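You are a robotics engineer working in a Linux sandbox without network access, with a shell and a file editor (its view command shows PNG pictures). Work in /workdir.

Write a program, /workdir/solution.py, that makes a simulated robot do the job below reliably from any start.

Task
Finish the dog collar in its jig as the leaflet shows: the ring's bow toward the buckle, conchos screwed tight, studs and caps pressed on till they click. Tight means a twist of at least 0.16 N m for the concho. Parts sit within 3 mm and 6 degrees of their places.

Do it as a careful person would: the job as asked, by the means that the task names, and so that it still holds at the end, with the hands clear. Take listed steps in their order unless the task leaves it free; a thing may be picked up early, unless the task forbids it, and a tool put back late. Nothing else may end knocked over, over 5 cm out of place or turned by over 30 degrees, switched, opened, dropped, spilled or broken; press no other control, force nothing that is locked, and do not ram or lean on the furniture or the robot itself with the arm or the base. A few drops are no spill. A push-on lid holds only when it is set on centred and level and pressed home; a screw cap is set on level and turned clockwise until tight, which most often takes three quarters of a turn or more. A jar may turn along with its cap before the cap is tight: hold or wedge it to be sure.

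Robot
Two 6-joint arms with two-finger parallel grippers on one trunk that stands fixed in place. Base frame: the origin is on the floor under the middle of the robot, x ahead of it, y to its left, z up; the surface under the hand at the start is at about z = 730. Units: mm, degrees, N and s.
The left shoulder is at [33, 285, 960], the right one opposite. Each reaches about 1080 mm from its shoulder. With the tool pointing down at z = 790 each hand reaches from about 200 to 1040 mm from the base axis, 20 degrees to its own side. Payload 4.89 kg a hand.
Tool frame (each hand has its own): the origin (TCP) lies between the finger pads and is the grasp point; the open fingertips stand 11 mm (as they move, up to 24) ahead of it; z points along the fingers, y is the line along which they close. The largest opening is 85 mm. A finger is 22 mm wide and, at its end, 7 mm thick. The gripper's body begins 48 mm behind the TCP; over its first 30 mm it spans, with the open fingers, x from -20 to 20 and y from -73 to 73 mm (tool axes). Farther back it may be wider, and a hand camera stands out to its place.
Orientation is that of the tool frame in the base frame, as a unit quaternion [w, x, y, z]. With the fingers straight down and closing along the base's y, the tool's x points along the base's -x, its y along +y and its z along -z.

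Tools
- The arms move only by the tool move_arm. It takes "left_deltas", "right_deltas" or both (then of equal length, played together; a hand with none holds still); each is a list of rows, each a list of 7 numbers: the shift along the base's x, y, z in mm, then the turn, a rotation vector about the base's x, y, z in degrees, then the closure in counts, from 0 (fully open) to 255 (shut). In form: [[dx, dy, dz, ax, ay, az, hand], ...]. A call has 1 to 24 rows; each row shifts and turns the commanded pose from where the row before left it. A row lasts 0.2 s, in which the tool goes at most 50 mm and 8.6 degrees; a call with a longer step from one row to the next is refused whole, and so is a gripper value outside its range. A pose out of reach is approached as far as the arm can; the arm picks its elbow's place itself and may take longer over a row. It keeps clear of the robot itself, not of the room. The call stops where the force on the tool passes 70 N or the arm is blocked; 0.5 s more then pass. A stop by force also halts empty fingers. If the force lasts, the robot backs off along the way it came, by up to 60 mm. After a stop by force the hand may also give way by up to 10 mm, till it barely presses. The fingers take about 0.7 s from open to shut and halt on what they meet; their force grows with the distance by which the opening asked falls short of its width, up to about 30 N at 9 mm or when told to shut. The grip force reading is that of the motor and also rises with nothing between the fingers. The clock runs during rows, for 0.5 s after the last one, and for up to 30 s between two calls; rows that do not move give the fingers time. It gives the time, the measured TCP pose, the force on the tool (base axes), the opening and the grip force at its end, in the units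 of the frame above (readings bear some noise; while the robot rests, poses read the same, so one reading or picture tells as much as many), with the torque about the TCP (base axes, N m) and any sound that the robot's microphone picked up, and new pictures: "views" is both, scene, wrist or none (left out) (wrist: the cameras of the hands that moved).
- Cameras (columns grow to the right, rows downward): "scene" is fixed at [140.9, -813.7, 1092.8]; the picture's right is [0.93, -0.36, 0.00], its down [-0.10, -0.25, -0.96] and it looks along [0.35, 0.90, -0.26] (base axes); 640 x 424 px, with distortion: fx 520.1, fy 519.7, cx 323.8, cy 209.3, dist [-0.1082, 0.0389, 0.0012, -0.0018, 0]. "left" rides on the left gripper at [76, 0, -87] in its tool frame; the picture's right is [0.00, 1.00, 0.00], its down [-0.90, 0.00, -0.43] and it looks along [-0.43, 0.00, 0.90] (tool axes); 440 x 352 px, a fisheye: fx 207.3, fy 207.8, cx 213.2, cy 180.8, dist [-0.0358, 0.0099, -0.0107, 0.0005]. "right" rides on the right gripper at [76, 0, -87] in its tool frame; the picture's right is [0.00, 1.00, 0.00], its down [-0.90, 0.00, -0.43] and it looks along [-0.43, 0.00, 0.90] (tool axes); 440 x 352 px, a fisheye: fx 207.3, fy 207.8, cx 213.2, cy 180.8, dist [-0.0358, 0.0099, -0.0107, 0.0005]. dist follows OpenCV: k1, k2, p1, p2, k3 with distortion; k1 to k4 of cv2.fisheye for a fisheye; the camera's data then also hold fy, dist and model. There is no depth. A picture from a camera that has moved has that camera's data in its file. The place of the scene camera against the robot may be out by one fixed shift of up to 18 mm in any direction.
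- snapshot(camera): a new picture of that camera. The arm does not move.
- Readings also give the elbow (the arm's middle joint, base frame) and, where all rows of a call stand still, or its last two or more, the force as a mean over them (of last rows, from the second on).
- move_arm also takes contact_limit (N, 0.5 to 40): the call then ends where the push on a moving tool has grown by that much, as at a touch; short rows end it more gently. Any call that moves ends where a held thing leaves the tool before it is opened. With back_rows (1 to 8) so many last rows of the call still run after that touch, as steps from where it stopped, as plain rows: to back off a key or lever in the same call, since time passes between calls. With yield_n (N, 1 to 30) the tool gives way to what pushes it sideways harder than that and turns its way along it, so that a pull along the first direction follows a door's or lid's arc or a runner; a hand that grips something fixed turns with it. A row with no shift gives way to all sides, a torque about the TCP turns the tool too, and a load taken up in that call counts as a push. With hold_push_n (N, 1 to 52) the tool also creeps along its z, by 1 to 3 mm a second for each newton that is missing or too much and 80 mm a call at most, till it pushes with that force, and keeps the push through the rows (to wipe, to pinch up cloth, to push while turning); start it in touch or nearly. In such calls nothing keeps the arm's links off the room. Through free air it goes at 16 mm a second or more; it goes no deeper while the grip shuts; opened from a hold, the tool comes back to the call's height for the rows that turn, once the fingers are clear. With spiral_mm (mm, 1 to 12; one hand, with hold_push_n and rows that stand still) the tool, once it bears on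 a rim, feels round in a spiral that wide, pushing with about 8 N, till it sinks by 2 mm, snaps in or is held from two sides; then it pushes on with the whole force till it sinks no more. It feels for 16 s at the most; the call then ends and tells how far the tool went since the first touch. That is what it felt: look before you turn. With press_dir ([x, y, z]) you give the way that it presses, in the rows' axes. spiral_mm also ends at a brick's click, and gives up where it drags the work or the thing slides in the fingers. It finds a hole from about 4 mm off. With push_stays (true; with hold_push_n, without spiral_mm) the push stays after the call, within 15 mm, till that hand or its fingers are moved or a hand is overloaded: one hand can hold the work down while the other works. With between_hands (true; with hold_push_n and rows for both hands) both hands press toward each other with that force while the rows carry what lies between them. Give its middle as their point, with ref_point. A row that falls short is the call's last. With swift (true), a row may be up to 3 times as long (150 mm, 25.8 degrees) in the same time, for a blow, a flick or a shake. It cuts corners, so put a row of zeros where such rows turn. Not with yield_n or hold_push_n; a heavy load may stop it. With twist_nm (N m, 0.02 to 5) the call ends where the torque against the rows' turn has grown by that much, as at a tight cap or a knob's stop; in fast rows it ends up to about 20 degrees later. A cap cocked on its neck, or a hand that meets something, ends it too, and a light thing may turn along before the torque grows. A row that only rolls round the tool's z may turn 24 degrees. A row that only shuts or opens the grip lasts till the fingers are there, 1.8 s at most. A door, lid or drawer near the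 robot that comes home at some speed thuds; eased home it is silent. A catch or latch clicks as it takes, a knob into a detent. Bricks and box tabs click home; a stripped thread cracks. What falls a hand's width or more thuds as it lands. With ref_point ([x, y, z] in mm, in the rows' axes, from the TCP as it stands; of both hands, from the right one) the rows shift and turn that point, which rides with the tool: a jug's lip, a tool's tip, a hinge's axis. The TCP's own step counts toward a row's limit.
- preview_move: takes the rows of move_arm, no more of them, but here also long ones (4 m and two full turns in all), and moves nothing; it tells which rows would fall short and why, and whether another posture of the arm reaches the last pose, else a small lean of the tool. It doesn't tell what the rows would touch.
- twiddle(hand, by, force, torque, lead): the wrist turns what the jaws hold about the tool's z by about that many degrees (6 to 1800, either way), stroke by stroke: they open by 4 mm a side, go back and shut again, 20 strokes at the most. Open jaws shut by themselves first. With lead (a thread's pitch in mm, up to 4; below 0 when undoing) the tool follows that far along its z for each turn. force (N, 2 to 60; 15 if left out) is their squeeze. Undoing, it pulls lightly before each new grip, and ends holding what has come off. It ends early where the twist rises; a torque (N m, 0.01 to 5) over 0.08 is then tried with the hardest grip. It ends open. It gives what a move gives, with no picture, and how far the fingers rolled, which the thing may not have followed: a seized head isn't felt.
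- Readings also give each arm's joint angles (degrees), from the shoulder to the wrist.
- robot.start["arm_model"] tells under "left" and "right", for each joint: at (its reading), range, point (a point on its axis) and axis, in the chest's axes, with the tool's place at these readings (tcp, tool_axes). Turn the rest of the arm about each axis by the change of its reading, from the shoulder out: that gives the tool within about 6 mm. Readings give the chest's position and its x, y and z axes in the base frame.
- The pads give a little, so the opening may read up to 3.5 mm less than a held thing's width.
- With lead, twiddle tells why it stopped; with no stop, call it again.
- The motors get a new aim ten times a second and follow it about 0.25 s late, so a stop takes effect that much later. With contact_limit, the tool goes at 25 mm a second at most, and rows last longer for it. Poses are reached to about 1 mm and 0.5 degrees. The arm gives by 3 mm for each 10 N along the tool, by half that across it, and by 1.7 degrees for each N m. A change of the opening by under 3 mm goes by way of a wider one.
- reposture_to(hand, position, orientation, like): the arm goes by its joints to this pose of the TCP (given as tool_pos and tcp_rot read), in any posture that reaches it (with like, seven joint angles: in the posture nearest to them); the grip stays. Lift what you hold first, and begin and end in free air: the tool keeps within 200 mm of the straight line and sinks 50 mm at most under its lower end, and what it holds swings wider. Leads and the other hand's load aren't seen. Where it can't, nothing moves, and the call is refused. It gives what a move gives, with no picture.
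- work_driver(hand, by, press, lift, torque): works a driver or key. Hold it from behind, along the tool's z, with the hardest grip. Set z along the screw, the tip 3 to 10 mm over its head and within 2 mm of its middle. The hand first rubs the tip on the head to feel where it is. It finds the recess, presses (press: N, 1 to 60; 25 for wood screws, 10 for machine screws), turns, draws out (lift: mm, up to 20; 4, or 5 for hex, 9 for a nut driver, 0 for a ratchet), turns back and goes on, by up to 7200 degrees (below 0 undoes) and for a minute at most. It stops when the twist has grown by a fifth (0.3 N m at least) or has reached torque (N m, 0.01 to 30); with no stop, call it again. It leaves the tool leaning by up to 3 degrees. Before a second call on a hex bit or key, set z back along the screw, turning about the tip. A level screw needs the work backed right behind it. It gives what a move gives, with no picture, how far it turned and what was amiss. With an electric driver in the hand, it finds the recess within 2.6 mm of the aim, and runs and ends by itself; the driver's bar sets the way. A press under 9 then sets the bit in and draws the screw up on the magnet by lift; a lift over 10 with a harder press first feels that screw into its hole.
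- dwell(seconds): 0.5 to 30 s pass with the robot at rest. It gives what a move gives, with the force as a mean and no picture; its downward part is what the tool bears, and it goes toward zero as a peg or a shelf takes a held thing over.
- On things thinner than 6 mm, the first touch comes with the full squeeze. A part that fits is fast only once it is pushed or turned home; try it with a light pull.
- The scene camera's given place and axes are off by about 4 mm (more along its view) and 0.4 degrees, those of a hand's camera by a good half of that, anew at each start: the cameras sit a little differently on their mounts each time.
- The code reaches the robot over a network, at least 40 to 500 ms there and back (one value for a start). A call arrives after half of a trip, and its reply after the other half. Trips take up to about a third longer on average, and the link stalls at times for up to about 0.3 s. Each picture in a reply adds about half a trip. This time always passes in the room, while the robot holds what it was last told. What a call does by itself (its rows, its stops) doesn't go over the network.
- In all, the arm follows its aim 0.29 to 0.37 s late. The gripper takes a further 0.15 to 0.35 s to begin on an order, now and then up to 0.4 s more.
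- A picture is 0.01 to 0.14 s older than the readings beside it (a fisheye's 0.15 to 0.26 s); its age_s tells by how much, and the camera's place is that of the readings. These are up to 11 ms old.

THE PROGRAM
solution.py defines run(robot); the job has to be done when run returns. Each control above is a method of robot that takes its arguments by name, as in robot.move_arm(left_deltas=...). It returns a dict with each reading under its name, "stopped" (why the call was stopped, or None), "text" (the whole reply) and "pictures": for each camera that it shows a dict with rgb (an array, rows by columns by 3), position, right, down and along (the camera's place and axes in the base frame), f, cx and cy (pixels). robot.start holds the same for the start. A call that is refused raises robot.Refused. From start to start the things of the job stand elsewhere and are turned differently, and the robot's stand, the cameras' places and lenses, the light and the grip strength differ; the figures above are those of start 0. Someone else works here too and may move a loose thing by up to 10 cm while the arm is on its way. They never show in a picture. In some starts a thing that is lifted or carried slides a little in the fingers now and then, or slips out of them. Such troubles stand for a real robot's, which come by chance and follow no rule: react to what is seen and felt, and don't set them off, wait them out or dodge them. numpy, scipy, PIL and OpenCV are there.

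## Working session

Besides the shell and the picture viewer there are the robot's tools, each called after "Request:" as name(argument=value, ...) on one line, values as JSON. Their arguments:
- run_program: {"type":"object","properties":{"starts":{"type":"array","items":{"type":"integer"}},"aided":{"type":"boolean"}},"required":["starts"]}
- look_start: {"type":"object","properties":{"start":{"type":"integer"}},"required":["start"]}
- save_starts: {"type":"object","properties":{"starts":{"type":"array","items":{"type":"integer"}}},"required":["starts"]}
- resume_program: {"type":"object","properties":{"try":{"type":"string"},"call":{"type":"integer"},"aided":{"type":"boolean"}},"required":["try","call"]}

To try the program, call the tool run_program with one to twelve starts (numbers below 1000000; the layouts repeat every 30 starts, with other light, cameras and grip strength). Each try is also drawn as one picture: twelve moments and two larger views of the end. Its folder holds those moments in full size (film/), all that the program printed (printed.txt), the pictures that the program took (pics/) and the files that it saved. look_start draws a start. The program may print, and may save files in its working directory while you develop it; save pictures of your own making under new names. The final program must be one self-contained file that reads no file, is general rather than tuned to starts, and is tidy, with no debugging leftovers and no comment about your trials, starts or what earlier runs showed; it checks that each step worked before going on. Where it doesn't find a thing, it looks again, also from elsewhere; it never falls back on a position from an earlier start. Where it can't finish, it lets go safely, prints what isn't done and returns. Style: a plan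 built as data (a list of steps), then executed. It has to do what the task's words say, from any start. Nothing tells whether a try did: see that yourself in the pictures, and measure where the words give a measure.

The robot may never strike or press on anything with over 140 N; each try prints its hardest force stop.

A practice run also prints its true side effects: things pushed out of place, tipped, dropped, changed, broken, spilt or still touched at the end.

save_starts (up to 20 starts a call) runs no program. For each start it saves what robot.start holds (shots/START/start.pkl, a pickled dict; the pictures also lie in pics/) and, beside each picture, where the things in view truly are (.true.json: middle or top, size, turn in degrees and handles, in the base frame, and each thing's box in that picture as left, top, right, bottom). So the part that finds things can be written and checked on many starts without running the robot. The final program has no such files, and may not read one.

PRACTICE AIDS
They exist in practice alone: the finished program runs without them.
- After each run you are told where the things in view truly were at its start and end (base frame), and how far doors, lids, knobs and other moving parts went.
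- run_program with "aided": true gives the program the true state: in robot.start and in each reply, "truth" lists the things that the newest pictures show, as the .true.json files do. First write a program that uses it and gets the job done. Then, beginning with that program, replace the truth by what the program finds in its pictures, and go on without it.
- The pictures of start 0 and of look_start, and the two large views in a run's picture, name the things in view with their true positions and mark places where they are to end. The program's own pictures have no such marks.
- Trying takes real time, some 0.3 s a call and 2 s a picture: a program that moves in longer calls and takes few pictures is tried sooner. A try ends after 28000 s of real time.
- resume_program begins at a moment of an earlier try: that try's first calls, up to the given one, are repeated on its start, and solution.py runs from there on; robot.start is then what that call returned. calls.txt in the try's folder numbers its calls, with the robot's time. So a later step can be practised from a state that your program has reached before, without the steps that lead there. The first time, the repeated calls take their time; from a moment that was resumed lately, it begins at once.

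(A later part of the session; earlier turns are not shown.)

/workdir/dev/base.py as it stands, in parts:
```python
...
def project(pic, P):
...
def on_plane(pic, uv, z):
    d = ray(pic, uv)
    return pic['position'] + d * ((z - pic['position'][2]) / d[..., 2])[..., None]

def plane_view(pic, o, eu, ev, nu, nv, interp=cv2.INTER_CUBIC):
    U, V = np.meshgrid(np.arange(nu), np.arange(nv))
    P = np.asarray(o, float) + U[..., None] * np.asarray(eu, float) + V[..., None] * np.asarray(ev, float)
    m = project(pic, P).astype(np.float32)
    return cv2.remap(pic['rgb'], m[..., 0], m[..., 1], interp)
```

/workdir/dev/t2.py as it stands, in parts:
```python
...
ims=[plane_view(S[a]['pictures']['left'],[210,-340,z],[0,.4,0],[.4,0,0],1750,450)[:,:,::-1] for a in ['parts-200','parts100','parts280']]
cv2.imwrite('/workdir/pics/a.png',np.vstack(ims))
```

```bash
cd /workdir; grep -E "^(yaw|tilt|A|B|touch)" runs/006_start0/printed.txt; cat > dev/t3.py <<'EOF'
import sys; sys.path.insert(0,'/workdir/dev')
from base import *
from scipy.optimize import least_squares
from scipy.ndimage import map_coordinates
S=pickle.load(open('/workdir/runs/006_start0/shots.pkl','rb'))
S+=pickle.load(open('/workdir/runs/004_start0/shots.pkl','rb'))[6:]
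pics=[(t,r['pictures']['left']) for t,r in S if not t.startswith(('push','g','shut'))]
def corrected(p,c):
    A=np.array([p['right'],p['down'],p['along']]).T
    u,_,vt=np.linalg.svd(A); A=u@vt
    q=dict(p); q['position']=p['position']+A@c[:3]
    B=A@Rot.from_rotvec(c[3:6],degrees=True).as_matrix()
    q['right'],q['down'],q['along']=B.T
    if len(c)>6:
        q['f']=p['f']*(1+c[6]/100); q['fy']=p['fy']*(1+c[6]/100); q['cx']=p['cx']+c[7]; q['cy']=p['cy']+c[8]
    return q
def prep(p):
    f=p['rgb'].astype(np.float32); g=np.log(f[...,1]+5)
    fb=cv2.GaussianBlur(f,(0,0),1.2)
    m=cv2.erode(((fb[...,1]>fb[...,0]*1.06)&(fb[...,1]>fb[...,2]*1.02)&(fb[...,1]>50)).astype(np.uint8),np.ones((5,5)))
    return g-cv2.GaussianBlur(g,(0,0),2.5),m
PR=[prep(p) for t,p in pics]
def measure(p,pr,g,rng):
    # g: x0,y0,z,yaw
    out=[]
    o=np.arange(-rng,rng+.01,0.2); a=np.linspace(3,22,20)
    for ax in (0,1):
        I,J=np.meshgrid(np.arange(0,11),np.arange(-13,13),indexing='ij'); I=I.ravel();J=J.ravel()
        P=np.zeros((len(I),len(o),len(a),3)); P[...,2]=g[2]
        P[...,0]=g[0]+25*I[:,None,None]; P[...,1]=g[1]+25*J[:,None,None]
        P[...,ax]+=o[None,:,None]; P[...,1-ax]+=a[None,None,:]
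        near=np.linalg.norm(P[:,0,10]-p['position'],axis=1)<230
        P=P[near]
        uv=project(p,P)
        v=map_coordinates(pr[0],[uv[...,1],uv[...,0]],order=1).mean(2)
        ok=map_coordinates(pr[1],[uv[...,1],uv[...,0]],order=0).min((1,2))>0
        for i in np.nonzero(ok)[0]:
            k=v[i].argmax()
            if 0<k<len(o)-1 and v[i,k]>0.012:
                d=0.5*(v[i,k-1]-v[i,k+1])/(v[i,k-1]-2*v[i,k]+v[i,k+1])
                Q=P[i,k,len(a)//2].copy(); Q[ax]+=d*.2
                out.append((*project(p,Q),ax,(I if ax==0 else J)[near][i],v[i,k]))
    return np.array(out)
def resid(p,m,g):
    P=on_plane(p,m[:,:2],g[2]); ax=m[:,2].astype(int)
    c,s=np.cos(np.radians(g[3])),np.sin(np.radians(g[3]))
    X=(P[:,0]-g[0])*c+(P[:,1]-g[1])*s; Y=-(P[:,0]-g[0])*s+(P[:,1]-g[1])*c
    return np.where(ax==0,X,Y)-25*m[:,3]
x=np.r_[np.zeros(9),247,20,748,0]
for it,rng in enumerate((5,4,2,1.6)):
    M=[measure(corrected(p,x[:9]),pr,x[9:],rng) for (t,p),pr in zip(pics,PR)]
    fun=lambda x:np.concatenate([resid(corrected(p,x[:9]),m,x[9:]) for (t,p),m in zip(pics,M)]+[x[6:9]*(100 if it<3 else 0.01)])
    x=least_squares(fun,x,loss='cauchy',f_scale=.3).x
    r=fun(x); print(np.round(x,2),len(r),np.median(abs(r))*1.48)
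for (t,p),m in zip(pics,M):
    f=lambda d:resid(corrected(p,x[:9]),m,x[9:]+d)
    s=least_squares(f,np.zeros(4),loss='cauchy',f_scale=.3)
    print(t,len(m),np.round(s.x,2),round(np.median(abs(s.fun))*1.48,2))
np.save('/workdir/dev/cal0L.npy',x)
EOF
python3 dev/t3.py
```

```text
B-150 t 60.1 pos [442.1, -216.8, 799.4] rot [  0.     0.14 126.61] F [-0.4, -0.6, -0.8] T [0.05, 0.05, -0.01] w 85.2 g 0.1 stop None
B-80 t 61.0 pos [443.5, -216.5, 799.6] rot [  0.     0.71 127.12] F [-1.0, 0.0, -0.3] T [0.0, 0.0, -0.01] w 85.2 g 0.0 stop None
B-10 t 62.0 pos [443.8, -215.0, 799.4] rot [  0.     0.71 127.12] F [0.0, 0.3, 0.2] T [0.01, -0.01, 0.01] w 85.2 g 0.0 stop None
B60 t 62.9 pos [444.0, -213.9, 799.5] rot [  0.     0.71 127.12] F [-0.3, 0.0, -0.4] T [0.01, -0.01, -0.02] w 85.2 g 0.0 stop None
B130 t 63.8 pos [444.8, -212.2, 799.3] rot [  0.     0.71 127.12] F [-0.1, 0.4, -0.8] T [0.06, 0.02, 0.03] w 85.2 g 0.1 stop None
B200 t 64.7 pos [445.6, -210.0, 799.4] rot [  0.57   1.42 127.63] F [0.5, -0.9, -0.3] T [-0.03, -0.01, 0.01] w 85.2 g 0.0 stop None
touch t 73.7 pos [385.3, 99.6, 768.8] rot [-0.23  0.34  0.  ] F [0.0, -0.8, -0.6] T [0.02, -0.04, 0.01] w 0.0 g 24.0 stop stopped in row 13 (left hand): the force on the tool changed by as much as was asked; the commanded pose now lies on the row's line, as far along as the tool got
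[ 1.1000e+00 -3.3000e-01  3.1300e+00 -1.5000e-01 -1.9000e-01  1.2000e-01
  1.1000e-01  0.0000e+00 -0.0000e+00  2.4920e+02  2.0790e+01  7.4452e+02
 -3.0000e-02] 2805 0.4057397437961699
[ 1.1100e+00 -3.3000e-01  3.0600e+00 -1.4000e-01 -1.9000e-01  1.2000e-01
  1.6000e-01  0.0000e+00 -0.0000e+00  2.4920e+02  2.0810e+01  7.4445e+02
 -3.0000e-02] 2804 0.392520163880495
[ 1.0700e+00 -3.4000e-01  3.0900e+00 -1.4000e-01 -1.8000e-01  1.2000e-01
  1.5000e-01  0.0000e+00 -0.0000e+00  2.4920e+02  2.0800e+01  7.4447e+02
 -3.0000e-02] 2991 0.38834957533380476
[ 1.1000e+00 -4.1000e-01  3.1200e+00 -6.0000e-02 -2.0000e-02  1.3000e-01
  1.2000e-01  5.7000e-01 -3.4000e-01  2.4920e+02  2.0800e+01  7.4448e+02
 -3.0000e-02] 3027 0.37921713942267277
yaw0 114 [ 0.    0.02  0.07 -0.02] 0.26
yaw45 95 [ 0.27 -0.42 -0.18 -0.01] 0.13
yaw90 83 [ 0.07 -0.04 -0.45 -0.07] 0.2
yaw-45 101 [ 0.17 -0.21 -0.12  0.06] 0.17
yaw-90 95 [ 0.15 -0.2  -0.27  0.01] 0.29
tilt-90_25_0 80 [-0.05  0.12 -0.38 -0.03] 0.13
tilt-90_-25_0 72 [-0.02  0.25 -0.01 -0.  ] 0.25
tilt-90_0_25 56 [-0.07  0.03 -0.22  0.07] 0.4
tilt-90_0_-20 71 [ 0.03  0.08 -0.39 -0.05] 0.17
tilt0_25_0 88 [ 0.06 -0.02 -0.64  0.04] 0.19
tilt0_-25_0 94 [ 0.04 -0.25  0.23  0.07] 0.26
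tilt0_0_25 81 [-0.   -0.12 -0.15  0.02] 0.31
tilt0_0_-20 77 [-0.07  0.25 -0.11 -0.03] 0.21
tilt90_25_0 66 [-0.15 -0.07 -0.55 -0.02] 0.29
tilt90_-25_0 64 [ 0.03 -0.02 -0.14 -0.03] 0.15
tilt90_0_25 57 [ 0.23  0.21 -0.23 -0.05] 0.34
tilt90_0_-20 65 [-0.18  0.14 -0.47 -0.06] 0.14
A200 79 [-0.3  -0.88 -0.38  0.04] 0.17
A130 70 [-0.45 -0.63 -0.05 -0.07] 0.19
A60 70 [-0.36 -0.12  0.05 -0.03] 0.16
A-10 56 [-0.33 -0.06 -0.14  0.01] 0.19
A-80 63 [-0.28 -0.42 -0.06  0.06] 0.19
A-150 69 [-0.17  0.35 -0.14  0.02] 0.13
A-220 51 [-0.17  0.31 -0.07  0.01] 0.15
B-220 35 [ 0.31  1.18 -0.09 -0.08] 0.12
B-150 33 [-0.15  0.54 -0.13  0.01] 0.13
B-80 32 [-0.15  0.84 -0.22 -0.03] 0.1
B-10 32 [-0.19  0.66 -0.17  0.02] 0.09
B60 35 [-0.11  0.69 -0.    0.01] 0.11
B130 33 [-0.34  0.16  0.04  0.05] 0.15
B200 35 [ 0.07  0.57 -0.12  0.02] 0.09
jig260 60 [ 0.21 -0.59  0.27  0.07] 0.24
jig190 74 [-0.25 -0.5   0.13  0.07] 0.23
jig120 80 [-0.18 -0.39  0.24  0.02] 0.21
jig50 81 [-0.17  0.15 -0.06  0.02] 0.19
jig-20 73 [-0.13  0.74 -0.03 -0.14] 0.3
jig-90 75 [-0.16  0.12  0.36  0.03] 0.24
jig-160 61 [-0.69  0.18  0.23  0.12] 0.26
parts-200 83 [ 0.45  0.73  0.41 -0.04] 0.16
parts-100 101 [ 0.26  0.69  0.3  -0.03] 0.23
parts100 117 [ 0.14 -0.15  0.2  -0.03] 0.25
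parts200 99 [ 0.17 -0.3   0.21  0.03] 0.29
parts280 68 [ 0.   -0.73  0.17 -0.05] 0.27
```

```bash
cd /workdir; cat >> dev/t3.py <<'EOF'
print('free lines')
np.set_printoptions(suppress=True,linewidth=200)
def res2(p,m,g,lx,ly):
    r=resid(p,m,g); i=m[:,3].astype(int)
    return r-np.where(m[:,2]==0,lx[np.clip(i,0,10)],ly[np.clip(i+13,0,25)])
def fun2(v,w=100):
    return np.concatenate([res2(corrected(p,v[:9]),m,v[9:13],v[13:24],v[24:]) for (t,p),m in zip(pics,M)]+[v[6:9]*w,v[13:]*0.01])
for w in (0.01,100):
    v=least_squares(fun2,np.r_[x,np.zeros(37)],loss='cauchy',f_scale=.2,args=(w,)).x
    print(np.round(v[:13],2)); print(np.round(v[13:24],2)); print(np.round(v[24:],2)); print(np.median(abs(fun2(v)))*1.48)
for (t,p),m in zip(pics,M):
    f=lambda d:res2(corrected(p,v[:9]),m,v[9:13]+d,v[13:24],v[24:])
    s=least_squares(f,np.zeros(4),loss='cauchy',f_scale=.2)
    print(t,len(m),np.round(s.x,2),round(np.median(abs(s.fun))*1.48,2))
np.save('/workdir/dev/cal0L.npy',v)
EOF
python3 dev/t3.py | sed -n '/free lines/,$p'
```

```text
free lines
[  1.11   0.06   4.    -0.1   -0.03   0.12  -0.01   0.54   0.06 249.45  20.88 744.76  -0.  ]
[ 0.75  0.56  0.38  0.25  0.07 -0.13 -0.21 -0.    0.   -0.8  -0.87]
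[ 0.85  0.8   0.73  0.69  0.69  0.26  0.76  0.33  0.2   0.17  0.4   0.28 -0.3   0.26 -0.19 -0.31 -0.43 -0.24 -0.34 -0.81 -0.18 -0.66 -0.82 -0.96 -0.58 -0.59]
0.2266038004139469
[  1.11   0.04   3.98  -0.09  -0.05   0.11  -0.     0.5    0.   249.45  20.88 744.76  -0.  ]
[ 0.75  0.56  0.38  0.25  0.07 -0.13 -0.22  0.    0.   -0.8  -0.86]
[ 0.84  0.8   0.73  0.69  0.69  0.26  0.76  0.33  0.2   0.17  0.4   0.28 -0.3   0.25 -0.19 -0.32 -0.43 -0.24 -0.34 -0.81 -0.18 -0.66 -0.82 -0.96 -0.58 -0.59]
0.22559568123520674
yaw0 114 [-0.08  0.14  0.16 -0.01] 0.21
yaw45 95 [ 0.18 -0.19  0.05 -0.01] 0.11
yaw90 83 [-0.05  0.29 -0.11 -0.09] 0.21
yaw-45 101 [-0.01 -0.11 -0.12  0.02] 0.09
yaw-90 95 [-0.03 -0.25 -0.01 -0.02] 0.2
tilt-90_25_0 80 [-0.11  0.01 -0.13 -0.03] 0.09
tilt-90_-25_0 72 [ 0.06 -0.06  0.16  0.03] 0.19
tilt-90_0_25 56 [-0.12  0.04  0.05  0.04] 0.38
tilt-90_0_-20 71 [ 0.02  0.09 -0.05 -0.06] 0.11
tilt0_25_0 88 [ 0.09 -0.06 -0.31  0.05] 0.12
tilt0_-25_0 94 [ 0.03 -0.19  0.42  0.04] 0.16
tilt0_0_25 81 [ 0.04 -0.1   0.06  0.02] 0.3
tilt0_0_-20 77 [-0.05  0.16  0.   -0.02] 0.17
tilt90_25_0 66 [-0.14  0.05 -0.28 -0.02] 0.24
tilt90_-25_0 64 [-0.01  0.08  0.14 -0.04] 0.15
tilt90_0_25 57 [ 0.21  0.32 -0.1  -0.07] 0.26
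tilt90_0_-20 65 [-0.19  0.21 -0.13 -0.07] 0.12
A200 79 [-0.01 -0.19 -0.28  0.06] 0.15
A130 70 [-0.18 -0.21  0.07 -0.05] 0.13
A60 70 [-0.11 -0.02  0.16 -0.01] 0.18
A-10 56 [-0.15 -0.08 -0.1   0.01] 0.14
A-80 63 [-0.06 -0.48 -0.01  0.03] 0.18
A-150 69 [ 0.09  0.14 -0.02 -0.02] 0.15
A-220 51 [-0.03 -0.26  0.03  0.  ] 0.14
B-220 35 [ 0.46  0.65 -0.14 -0.1 ] 0.1
B-150 33 [-0.02 -0.   -0.14 -0.  ] 0.11
B-80 32 [-0.02  0.3  -0.24 -0.03] 0.12
B-10 32 [-0.01  0.18 -0.15  0.  ] 0.07
B60 35 [ 0.07  0.21  0.02 -0.  ] 0.1
B130 33 [-0.16 -0.32  0.    0.03] 0.1
B200 35 [ 0.33  0.16 -0.08 -0.01] 0.08
jig260 60 [0.35 0.11 0.1  0.  ] 0.17
jig190 74 [-0.11 -0.05 -0.12 -0.  ] 0.15
jig120 80 [ 0.12 -0.23  0.15  0.01] 0.18
jig50 81 [ 0.14  0.06 -0.03  0.02] 0.19
jig-20 73 [ 0.04  0.48 -0.29 -0.14] 0.23
jig-90 75 [ 0.11 -0.27  0.28  0.01] 0.17
jig-160 61 [-0.24 -0.34  0.04  0.07] 0.23
parts-200 83 [-0.06  0.01  0.23  0.01] 0.21
parts-100 101 [-0.06  0.31  0.14 -0.02] 0.15
parts100 117 [-0.06 -0.01  0.16 -0.02] 0.18
parts200 99 [-0.01  0.07 -0.12  0.03] 0.18
parts280 68 [-0.2   0.04  0.01 -0.07] 0.15
```

```bash
cd /workdir; cat >> dev/base.py <<'EOF'

def corrected(p,c):
    A=np.array([p['right'],p['down'],p['along']]).T
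    u,_,vt=np.linalg.svd(A); A=u@vt
    q=dict(p); q['position']=p['position']+A@c[:3]
    B=A@Rot.from_rotvec(c[3:6],degrees=True).as_matrix()
    q['right'],q['down'],q['along']=B.T
    if len(c)>6:
        q['f']=p['f']*(1+c[6]/100); q['fy']=p['fy']*(1+c[6]/100); q['cx']=p['cx']+c[7]; q['cy']=p['cy']+c[8]
    return q
CAL0L=np.array([1.11,0.04,3.98,-0.09,-0.05,0.11,0,0.5,0])
EOF
cat > dev/t4.py <<'EOF'
import sys; sys.path.insert(0,'/workdir/dev')
from base import *
S={}
for r in ('004','005','006'):
    for t,x in pickle.load(open(f'/workdir/runs/{r}_start0/shots.pkl','rb')): S[t]=corrected(x['pictures']['left'],CAL0L)
pickle.dump(S,open('/workdir/dev/S0.pkl','wb'))
def hp(im):
    g=im.astype(np.float32)[...,2]
    return g-cv2.GaussianBlur(g,(0,0),8)
for a,b,y in [('jig260','jig190',190),('jig120','A130',70),('jig50','A60',0),('post215','jig190',180),('jig-160','B-220',-270),('post0','A60',-40)]:
    best=[]
    for z in np.arange(758,768,0.2):
        A=hp(plane_view(S[a],[415,y,z],[0,.25,0],[.25,0,0],320,200)); B=hp(plane_view(S[b],[415,y,z],[0,.25,0],[.25,0,0],320,200))
        best.append((round(np.corrcoef(A.ravel(),B.ravel())[0,1],2),round(z,1)))
    print(a,b,max(best))
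# side projections on the plane x=440
ims=[]
for t,y0 in (('post215',170),('post170',120),('post100',55),('post0',-50),('post-100',-150)):
    k=16
    im=plane_view(S[t],[440,y0,775],[0,1/k,0],[0,0,-1/k],100*k,18*k)[:,:,::-1].copy()
    im=np.clip(im*1.5,0,255).astype(np.uint8)
    for y in range(y0,y0+100,2):
        cv2.line(im,((y-y0)*k,0),((y-y0)*k,20 if y%10==0 else 8),(255,255,255))
        if y%10==0: cv2.putText(im,str(y),((y-y0)*k+2,30),0,.5,(255,255,255))
    for z in range(758,775,2):
        for xx in range(0,1600,200): cv2.line(im,(xx,(775-z)*k),(xx+30,(775-z)*k),(0,255,255))
        cv2.putText(im,str(z),(32,(775-z)*k+4),0,.4,(0,255,255))
    ims.append(im)
cv2.imwrite('/workdir/pics/a.png',np.vstack(ims))
EOF
python3 dev/t4.py
```

```text
jig260 jig190 (np.float64(0.69), np.float64(761.2))
jig120 A130 (np.float64(0.68), np.float64(762.0))
jig50 A60 (np.float64(0.69), np.float64(761.6))
post215 jig190 (np.float64(0.39), np.float64(761.8))
jig-160 B-220 (np.float64(0.49), np.float64(761.2))
post0 A60 (np.float64(0.46), np.float64(761.8))
```

View /workdir/pics/a.png

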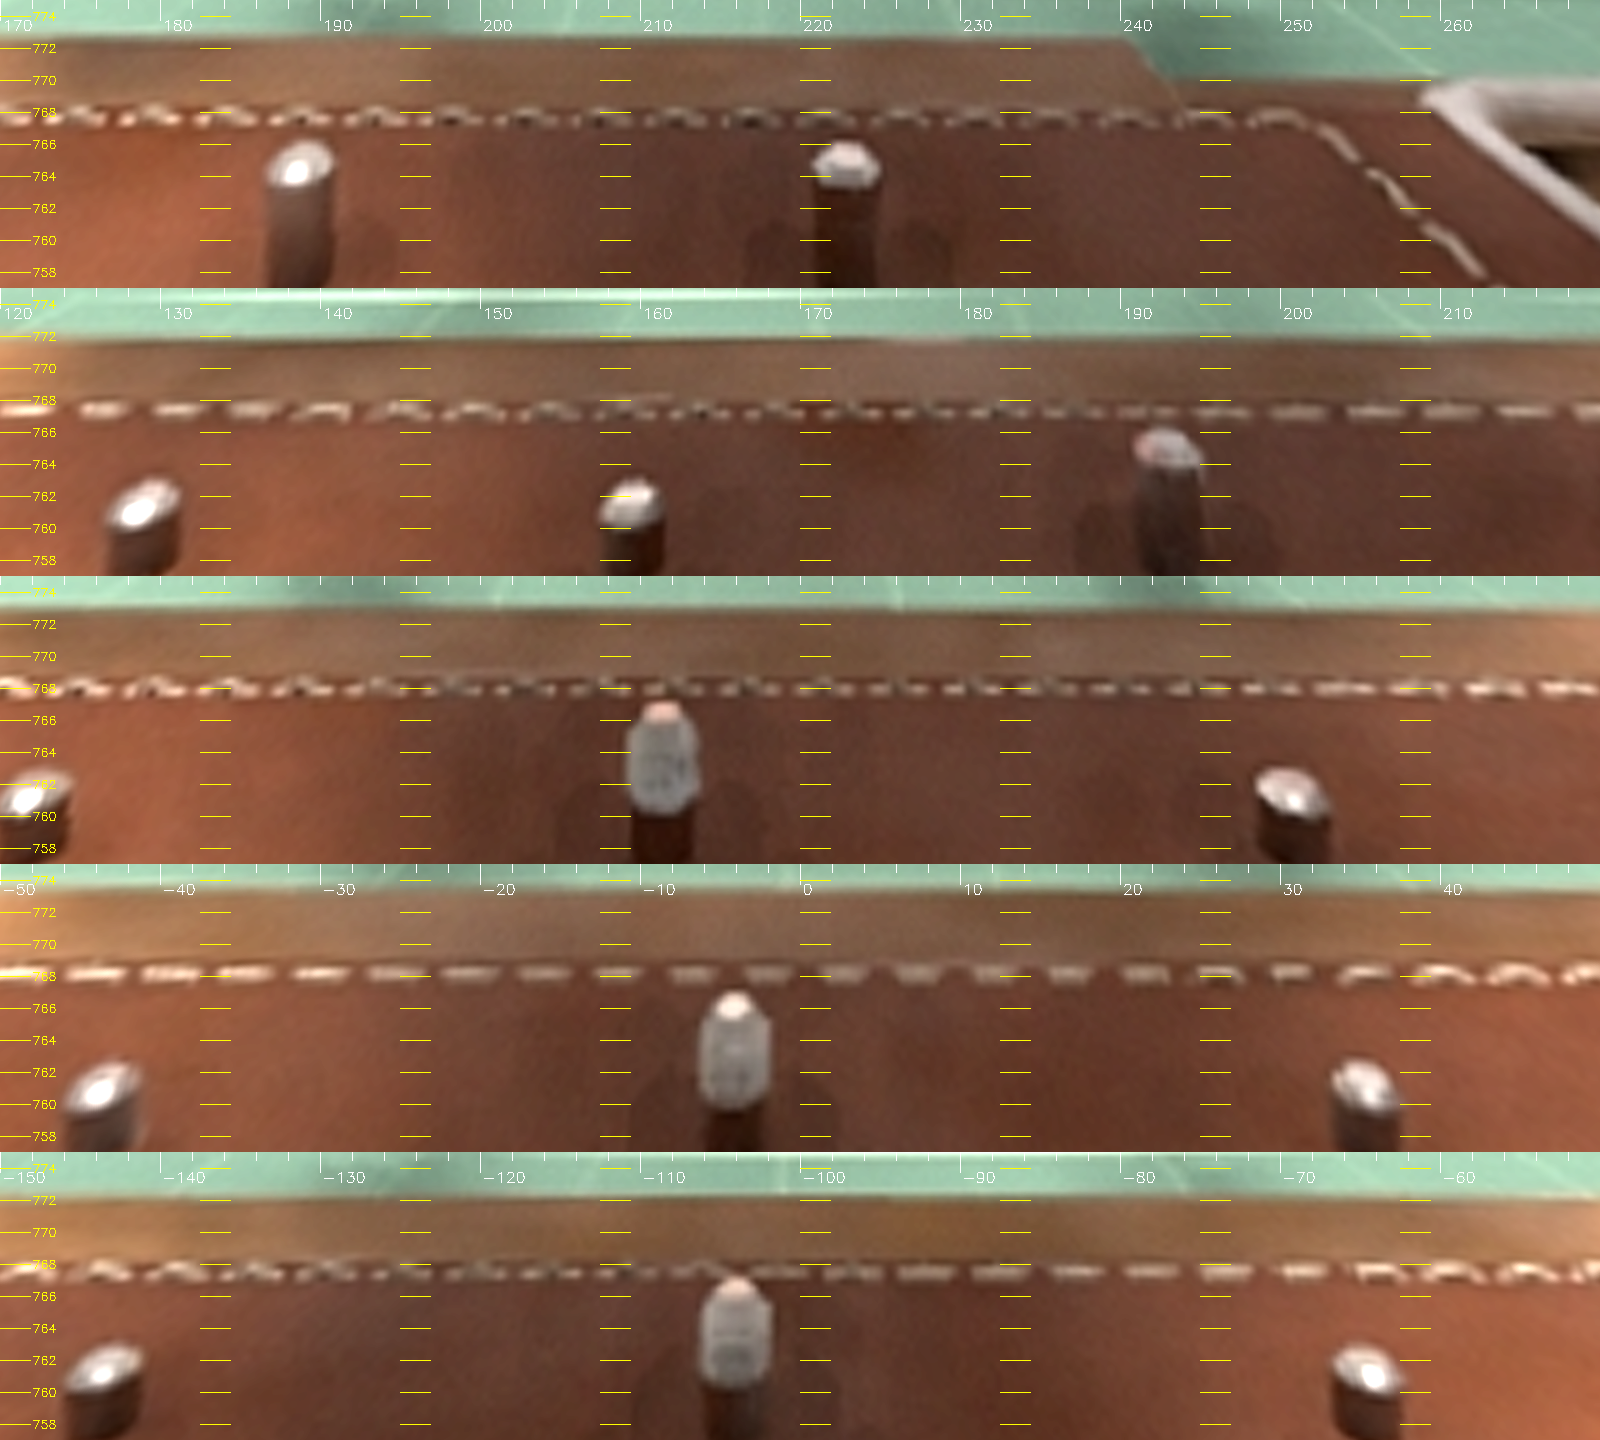

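```bash
cd /workdir; cat > dev/t5.py <<'EOF'
import sys; sys.path.insert(0,'/workdir/dev')
from base import *
S=pickle.load(open('/workdir/dev/S0.pkl','rb'))
ims=[]
k=8
for t,y0 in (('A200',120),('A60',-90),('A-220',-330)):
    im=plane_view(S[t],[398,y0,761.5],[0,1/k,0],[1/k,0,0],210*k,70*k)[:,:,::-1].copy()
    im=np.clip(im*1.2,0,255).astype(np.uint8)
    for y in range(y0,y0+210,2):
        cv2.line(im,((y-y0)*k,0),((y-y0)*k,20 if y%10==0 else 8),(255,255,255))
        if y%10==0: cv2.putText(im,str(y),((y-y0)*k+2,30),0,.5,(255,255,255))
    for x in range(400,468,4):
        for xx in range(0,1680,400): cv2.line(im,(xx,(x-398)*k),(xx+20,(x-398)*k),(0,255,255))
        cv2.putText(im,str(x),(32,(x-398)*k+4),0,.4,(0,255,255))
    ims.append(im)
cv2.imwrite('/workdir/pics/a.png',np.vstack(ims))
EOF
python3 dev/t5.py
```

```text
(no output)
```

View /workdir/pics/a.png

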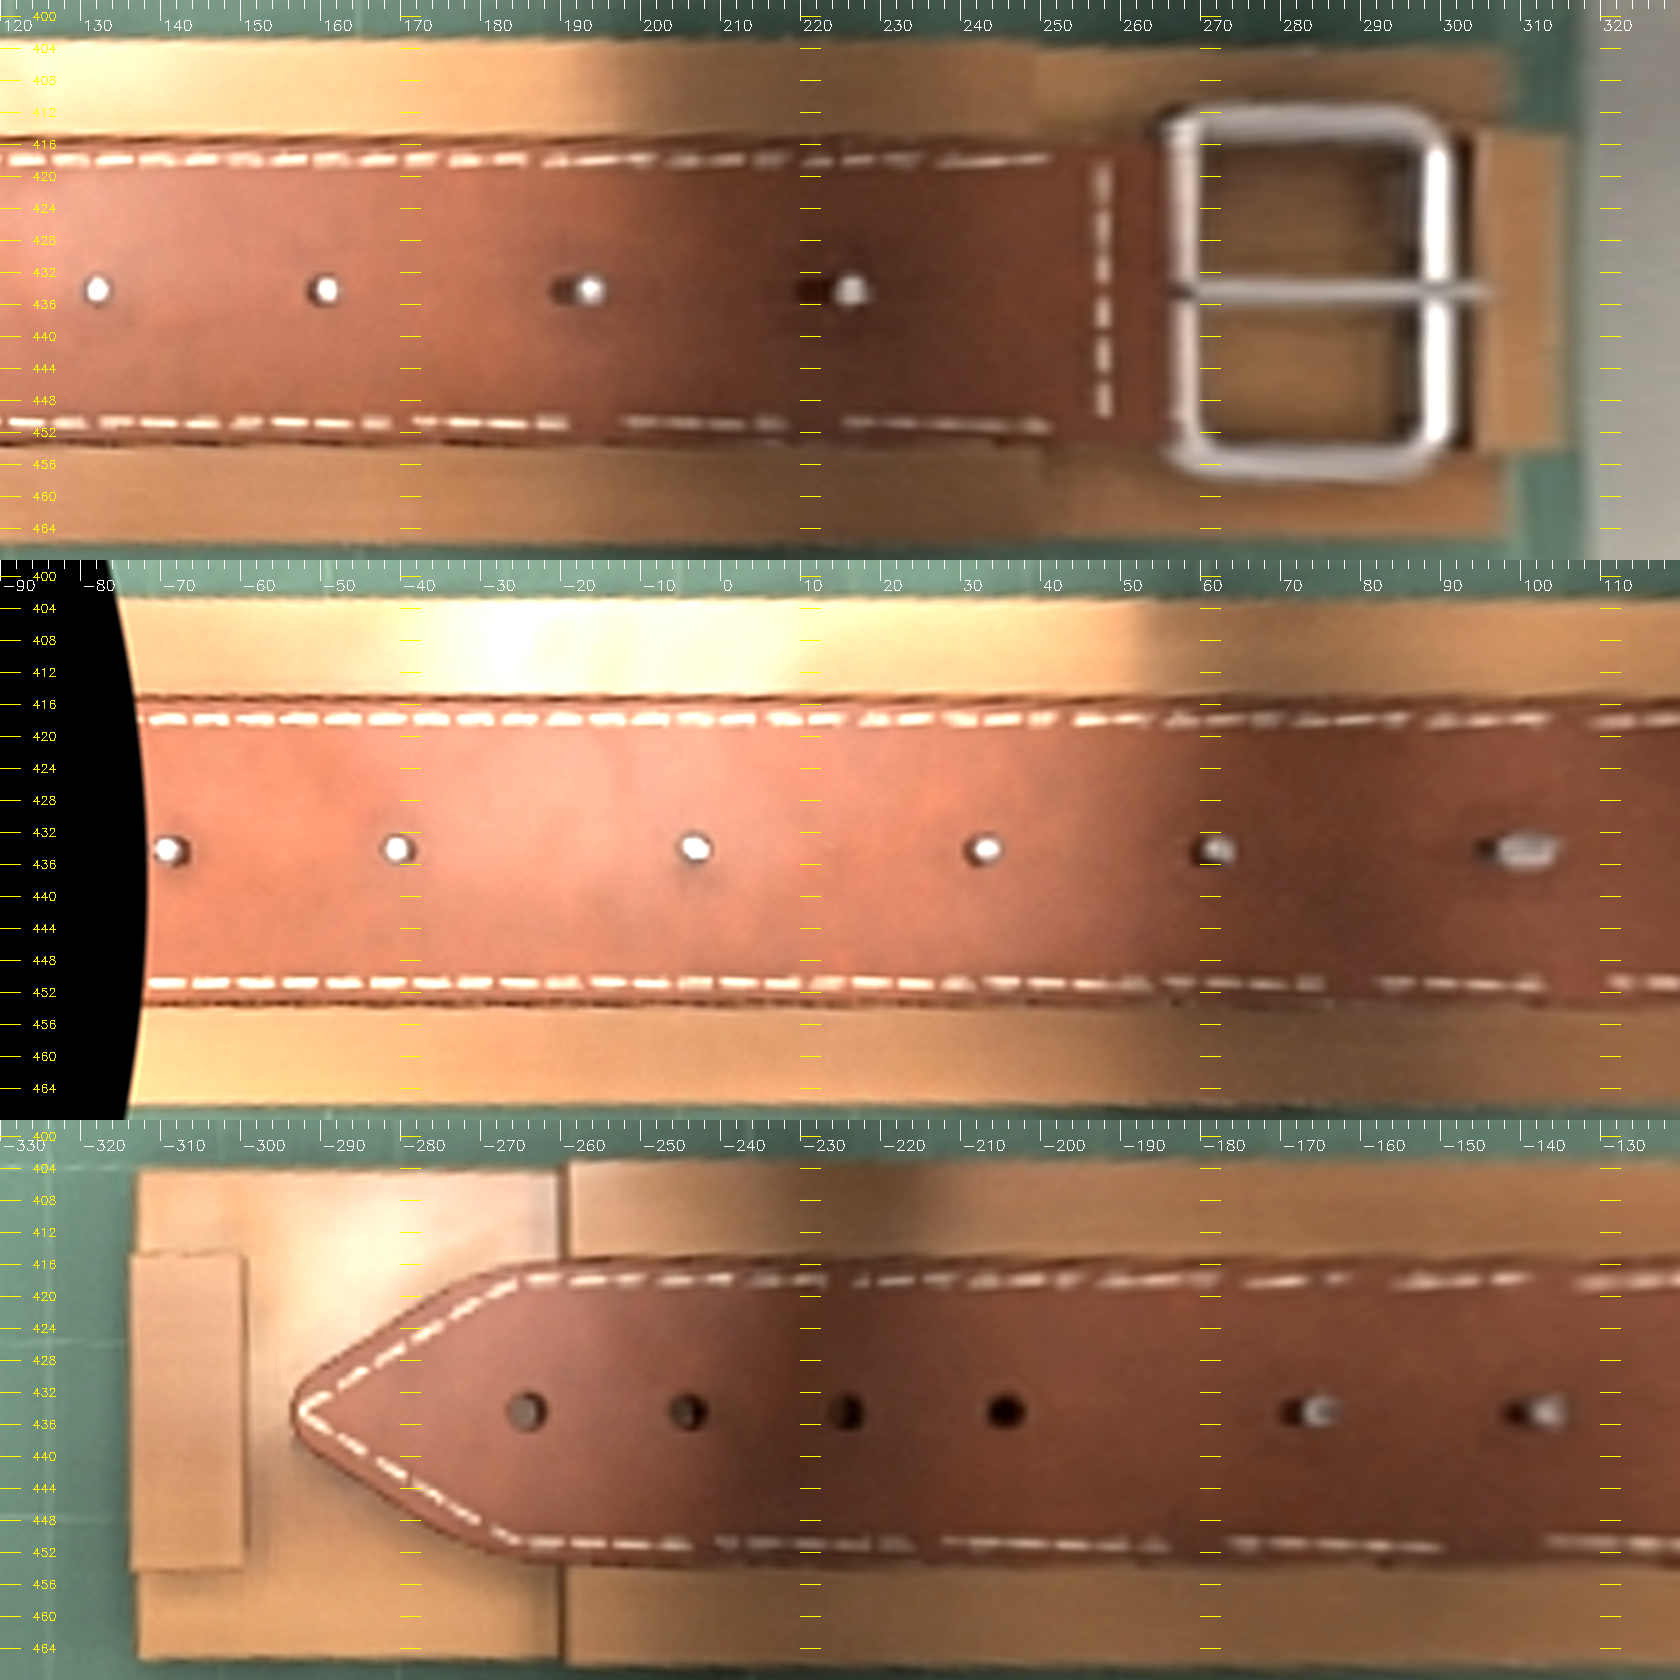

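```bash
cd /workdir; cat > dev/t6.py <<'EOF'
import sys; sys.path.insert(0,'/workdir/dev')
from base import *
S=pickle.load(open('/workdir/dev/S0.pkl','rb'))
def side(t,x,y0,w,z1,h,k=16,gain=1.5):
    im=plane_view(S[t],[x,y0,z1],[0,1/k,0],[0,0,-1/k],w*k,h*k)[:,:,::-1].copy()
    im=np.clip(im*gain,0,255).astype(np.uint8)
    for y in range(y0,y0+w,2):
        cv2.line(im,((y-y0)*k,0),((y-y0)*k,20 if y%10==0 else 8),(255,255,255))
        if y%10==0: cv2.putText(im,str(y),((y-y0)*k+2,30),0,.5,(255,255,255))
    for z in range(z1-h+1,z1,2):
        for xx in range(0,w*k,200): cv2.line(im,(xx,(z1-z)*k),(xx+30,(z1-z)*k),(0,255,255))
        cv2.putText(im,str(z),(32,(z1-z)*k+4),0,.4,(0,255,255))
    return im
ims=[side(t,434.3,y0,100,773,14) for t,y0 in (('post215',170),('post170',120),('post100',50),('post0',-50),('post-100',-150))]
ims.append(np.hstack([side('side136',340,126,20,771,30),side('side-214',340,-224,20,771,30),side('keeper',340,196,20,771,30),side('concho',270,-24,40,771,30)]))
cv2.imwrite('/workdir/pics/a.png',np.vstack(ims))
EOF
python3 dev/t6.py
```

```text
(no output)
```

View /workdir/pics/a.png

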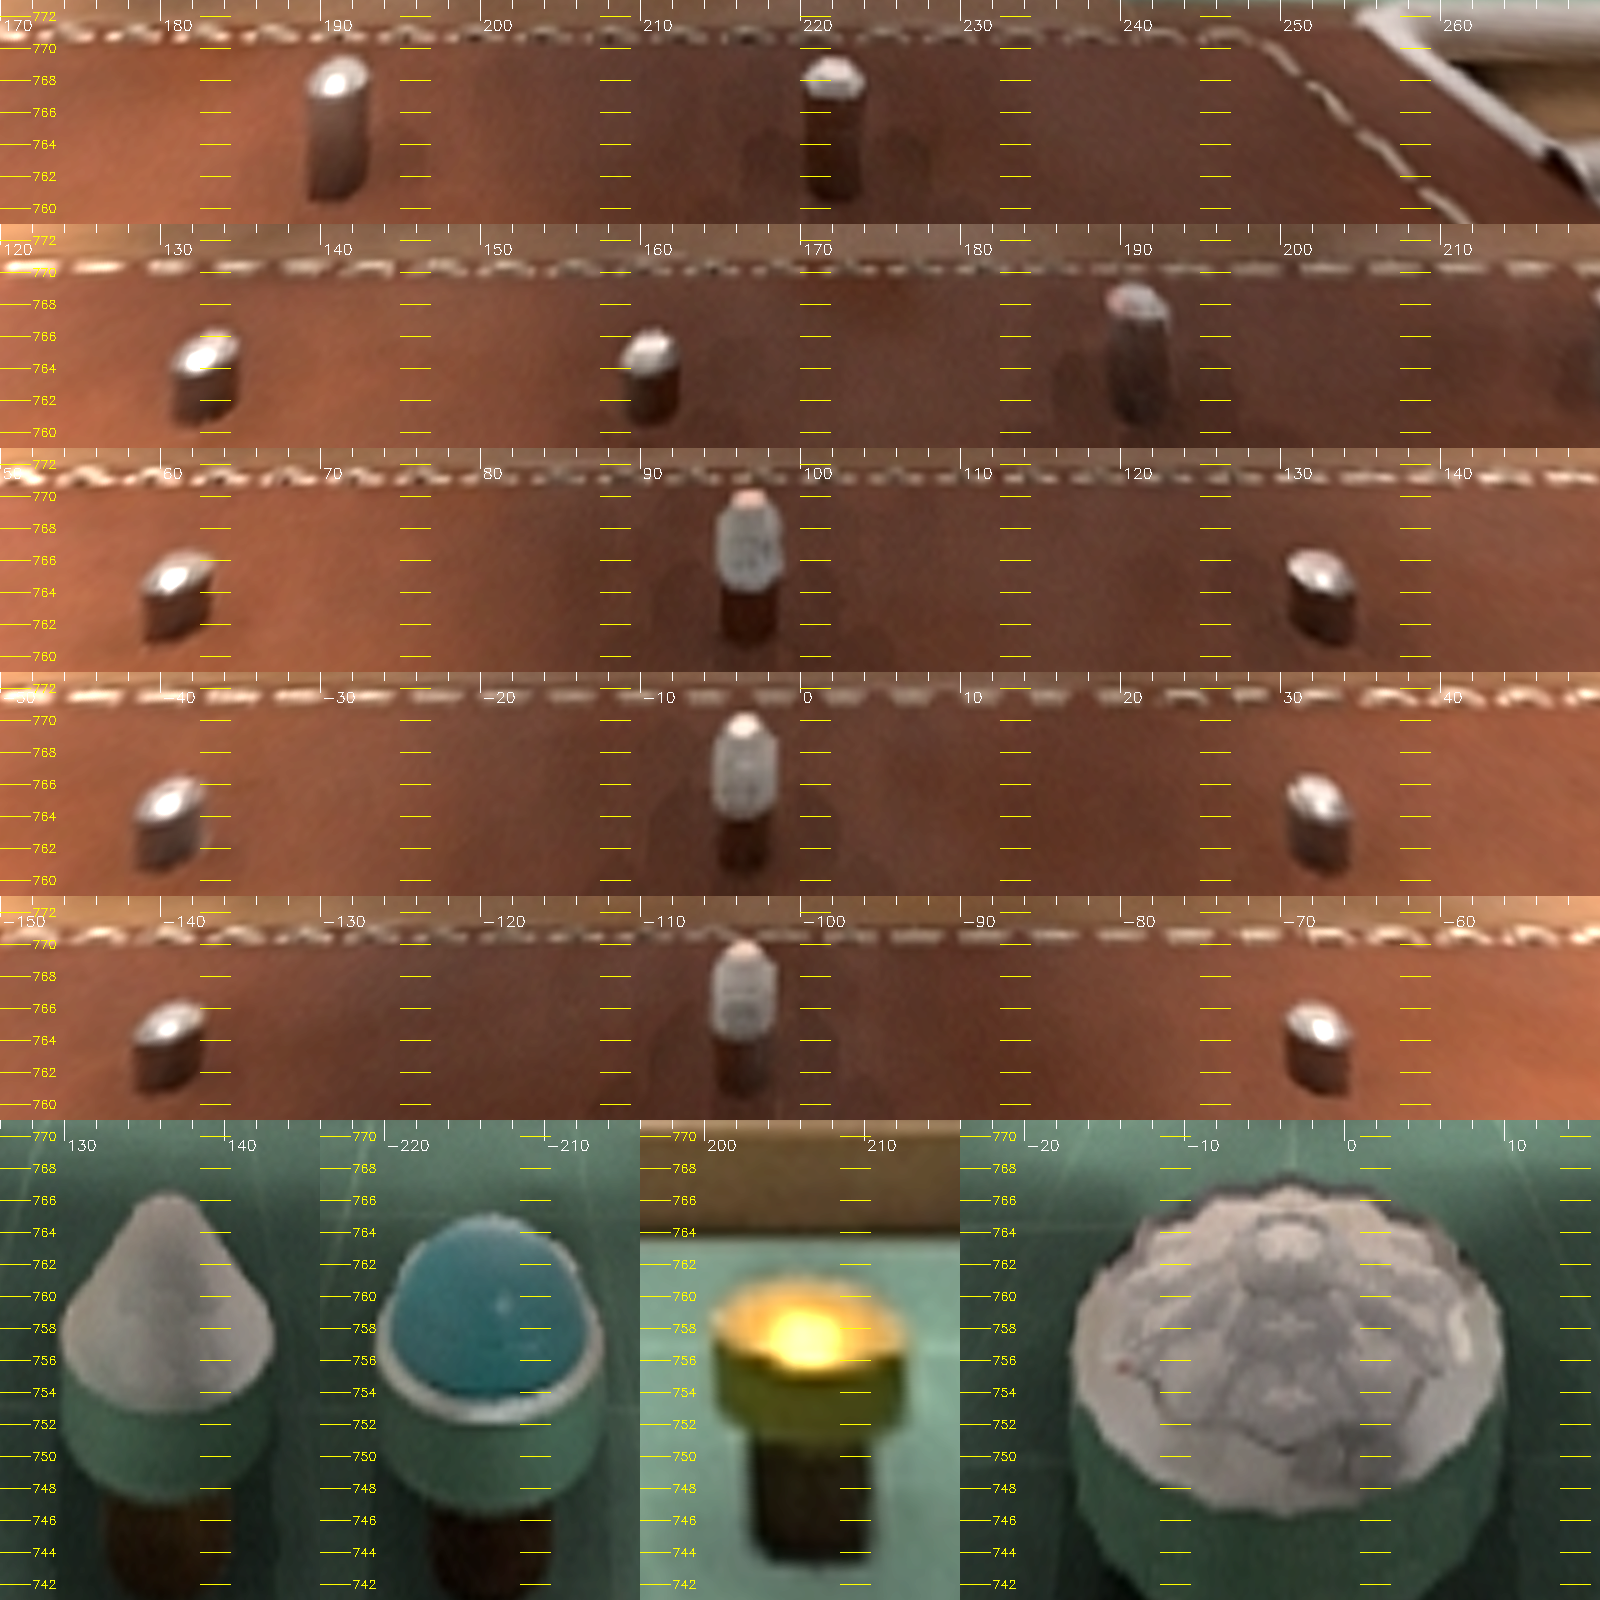

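```bash
cd /workdir; cat > dev/t7.py <<'EOF'
import sys; sys.path.insert(0,'/workdir/dev')
from base import *
S=pickle.load(open('/workdir/dev/S0.pkl','rb'))
def top(t,x0,y0,z,w,h,k=12,gain=1.2):
    im=plane_view(S[t],[x0,y0,z],[0,1/k,0],[1/k,0,0],w*k,h*k)[:,:,::-1].copy()
    im=np.clip(im*gain,0,255).astype(np.uint8)
    for y in range(y0,y0+w,2):
        cv2.line(im,((y-y0)*k,0),((y-y0)*k,20 if y%10==0 else 8),(255,255,255))
        if y%10==0: cv2.putText(im,str(y),((y-y0)*k+2,30),0,.5,(255,255,255))
    for x in range(x0,x0+h,2):
        cv2.line(im,(0,(x-x0)*k),(20 if x%10==0 else 8,(x-x0)*k),(0,255,255))
        if x%10==0: cv2.putText(im,str(x),(22,(x-x0)*k+4),0,.4,(0,255,255))
    return im
a=np.hstack([top('parts280',314,246,755,66,52),top('jig260',314,246,755,66,52)])
b=np.hstack([top('parts280',244,246,755.7,66,52),top('parts-100',314,-106,755.7,66,52)])
cv2.imwrite('/workdir/pics/a.png',np.vstack([a,b]))
EOF
python3 dev/t7.py
```

```text
(no output)
```

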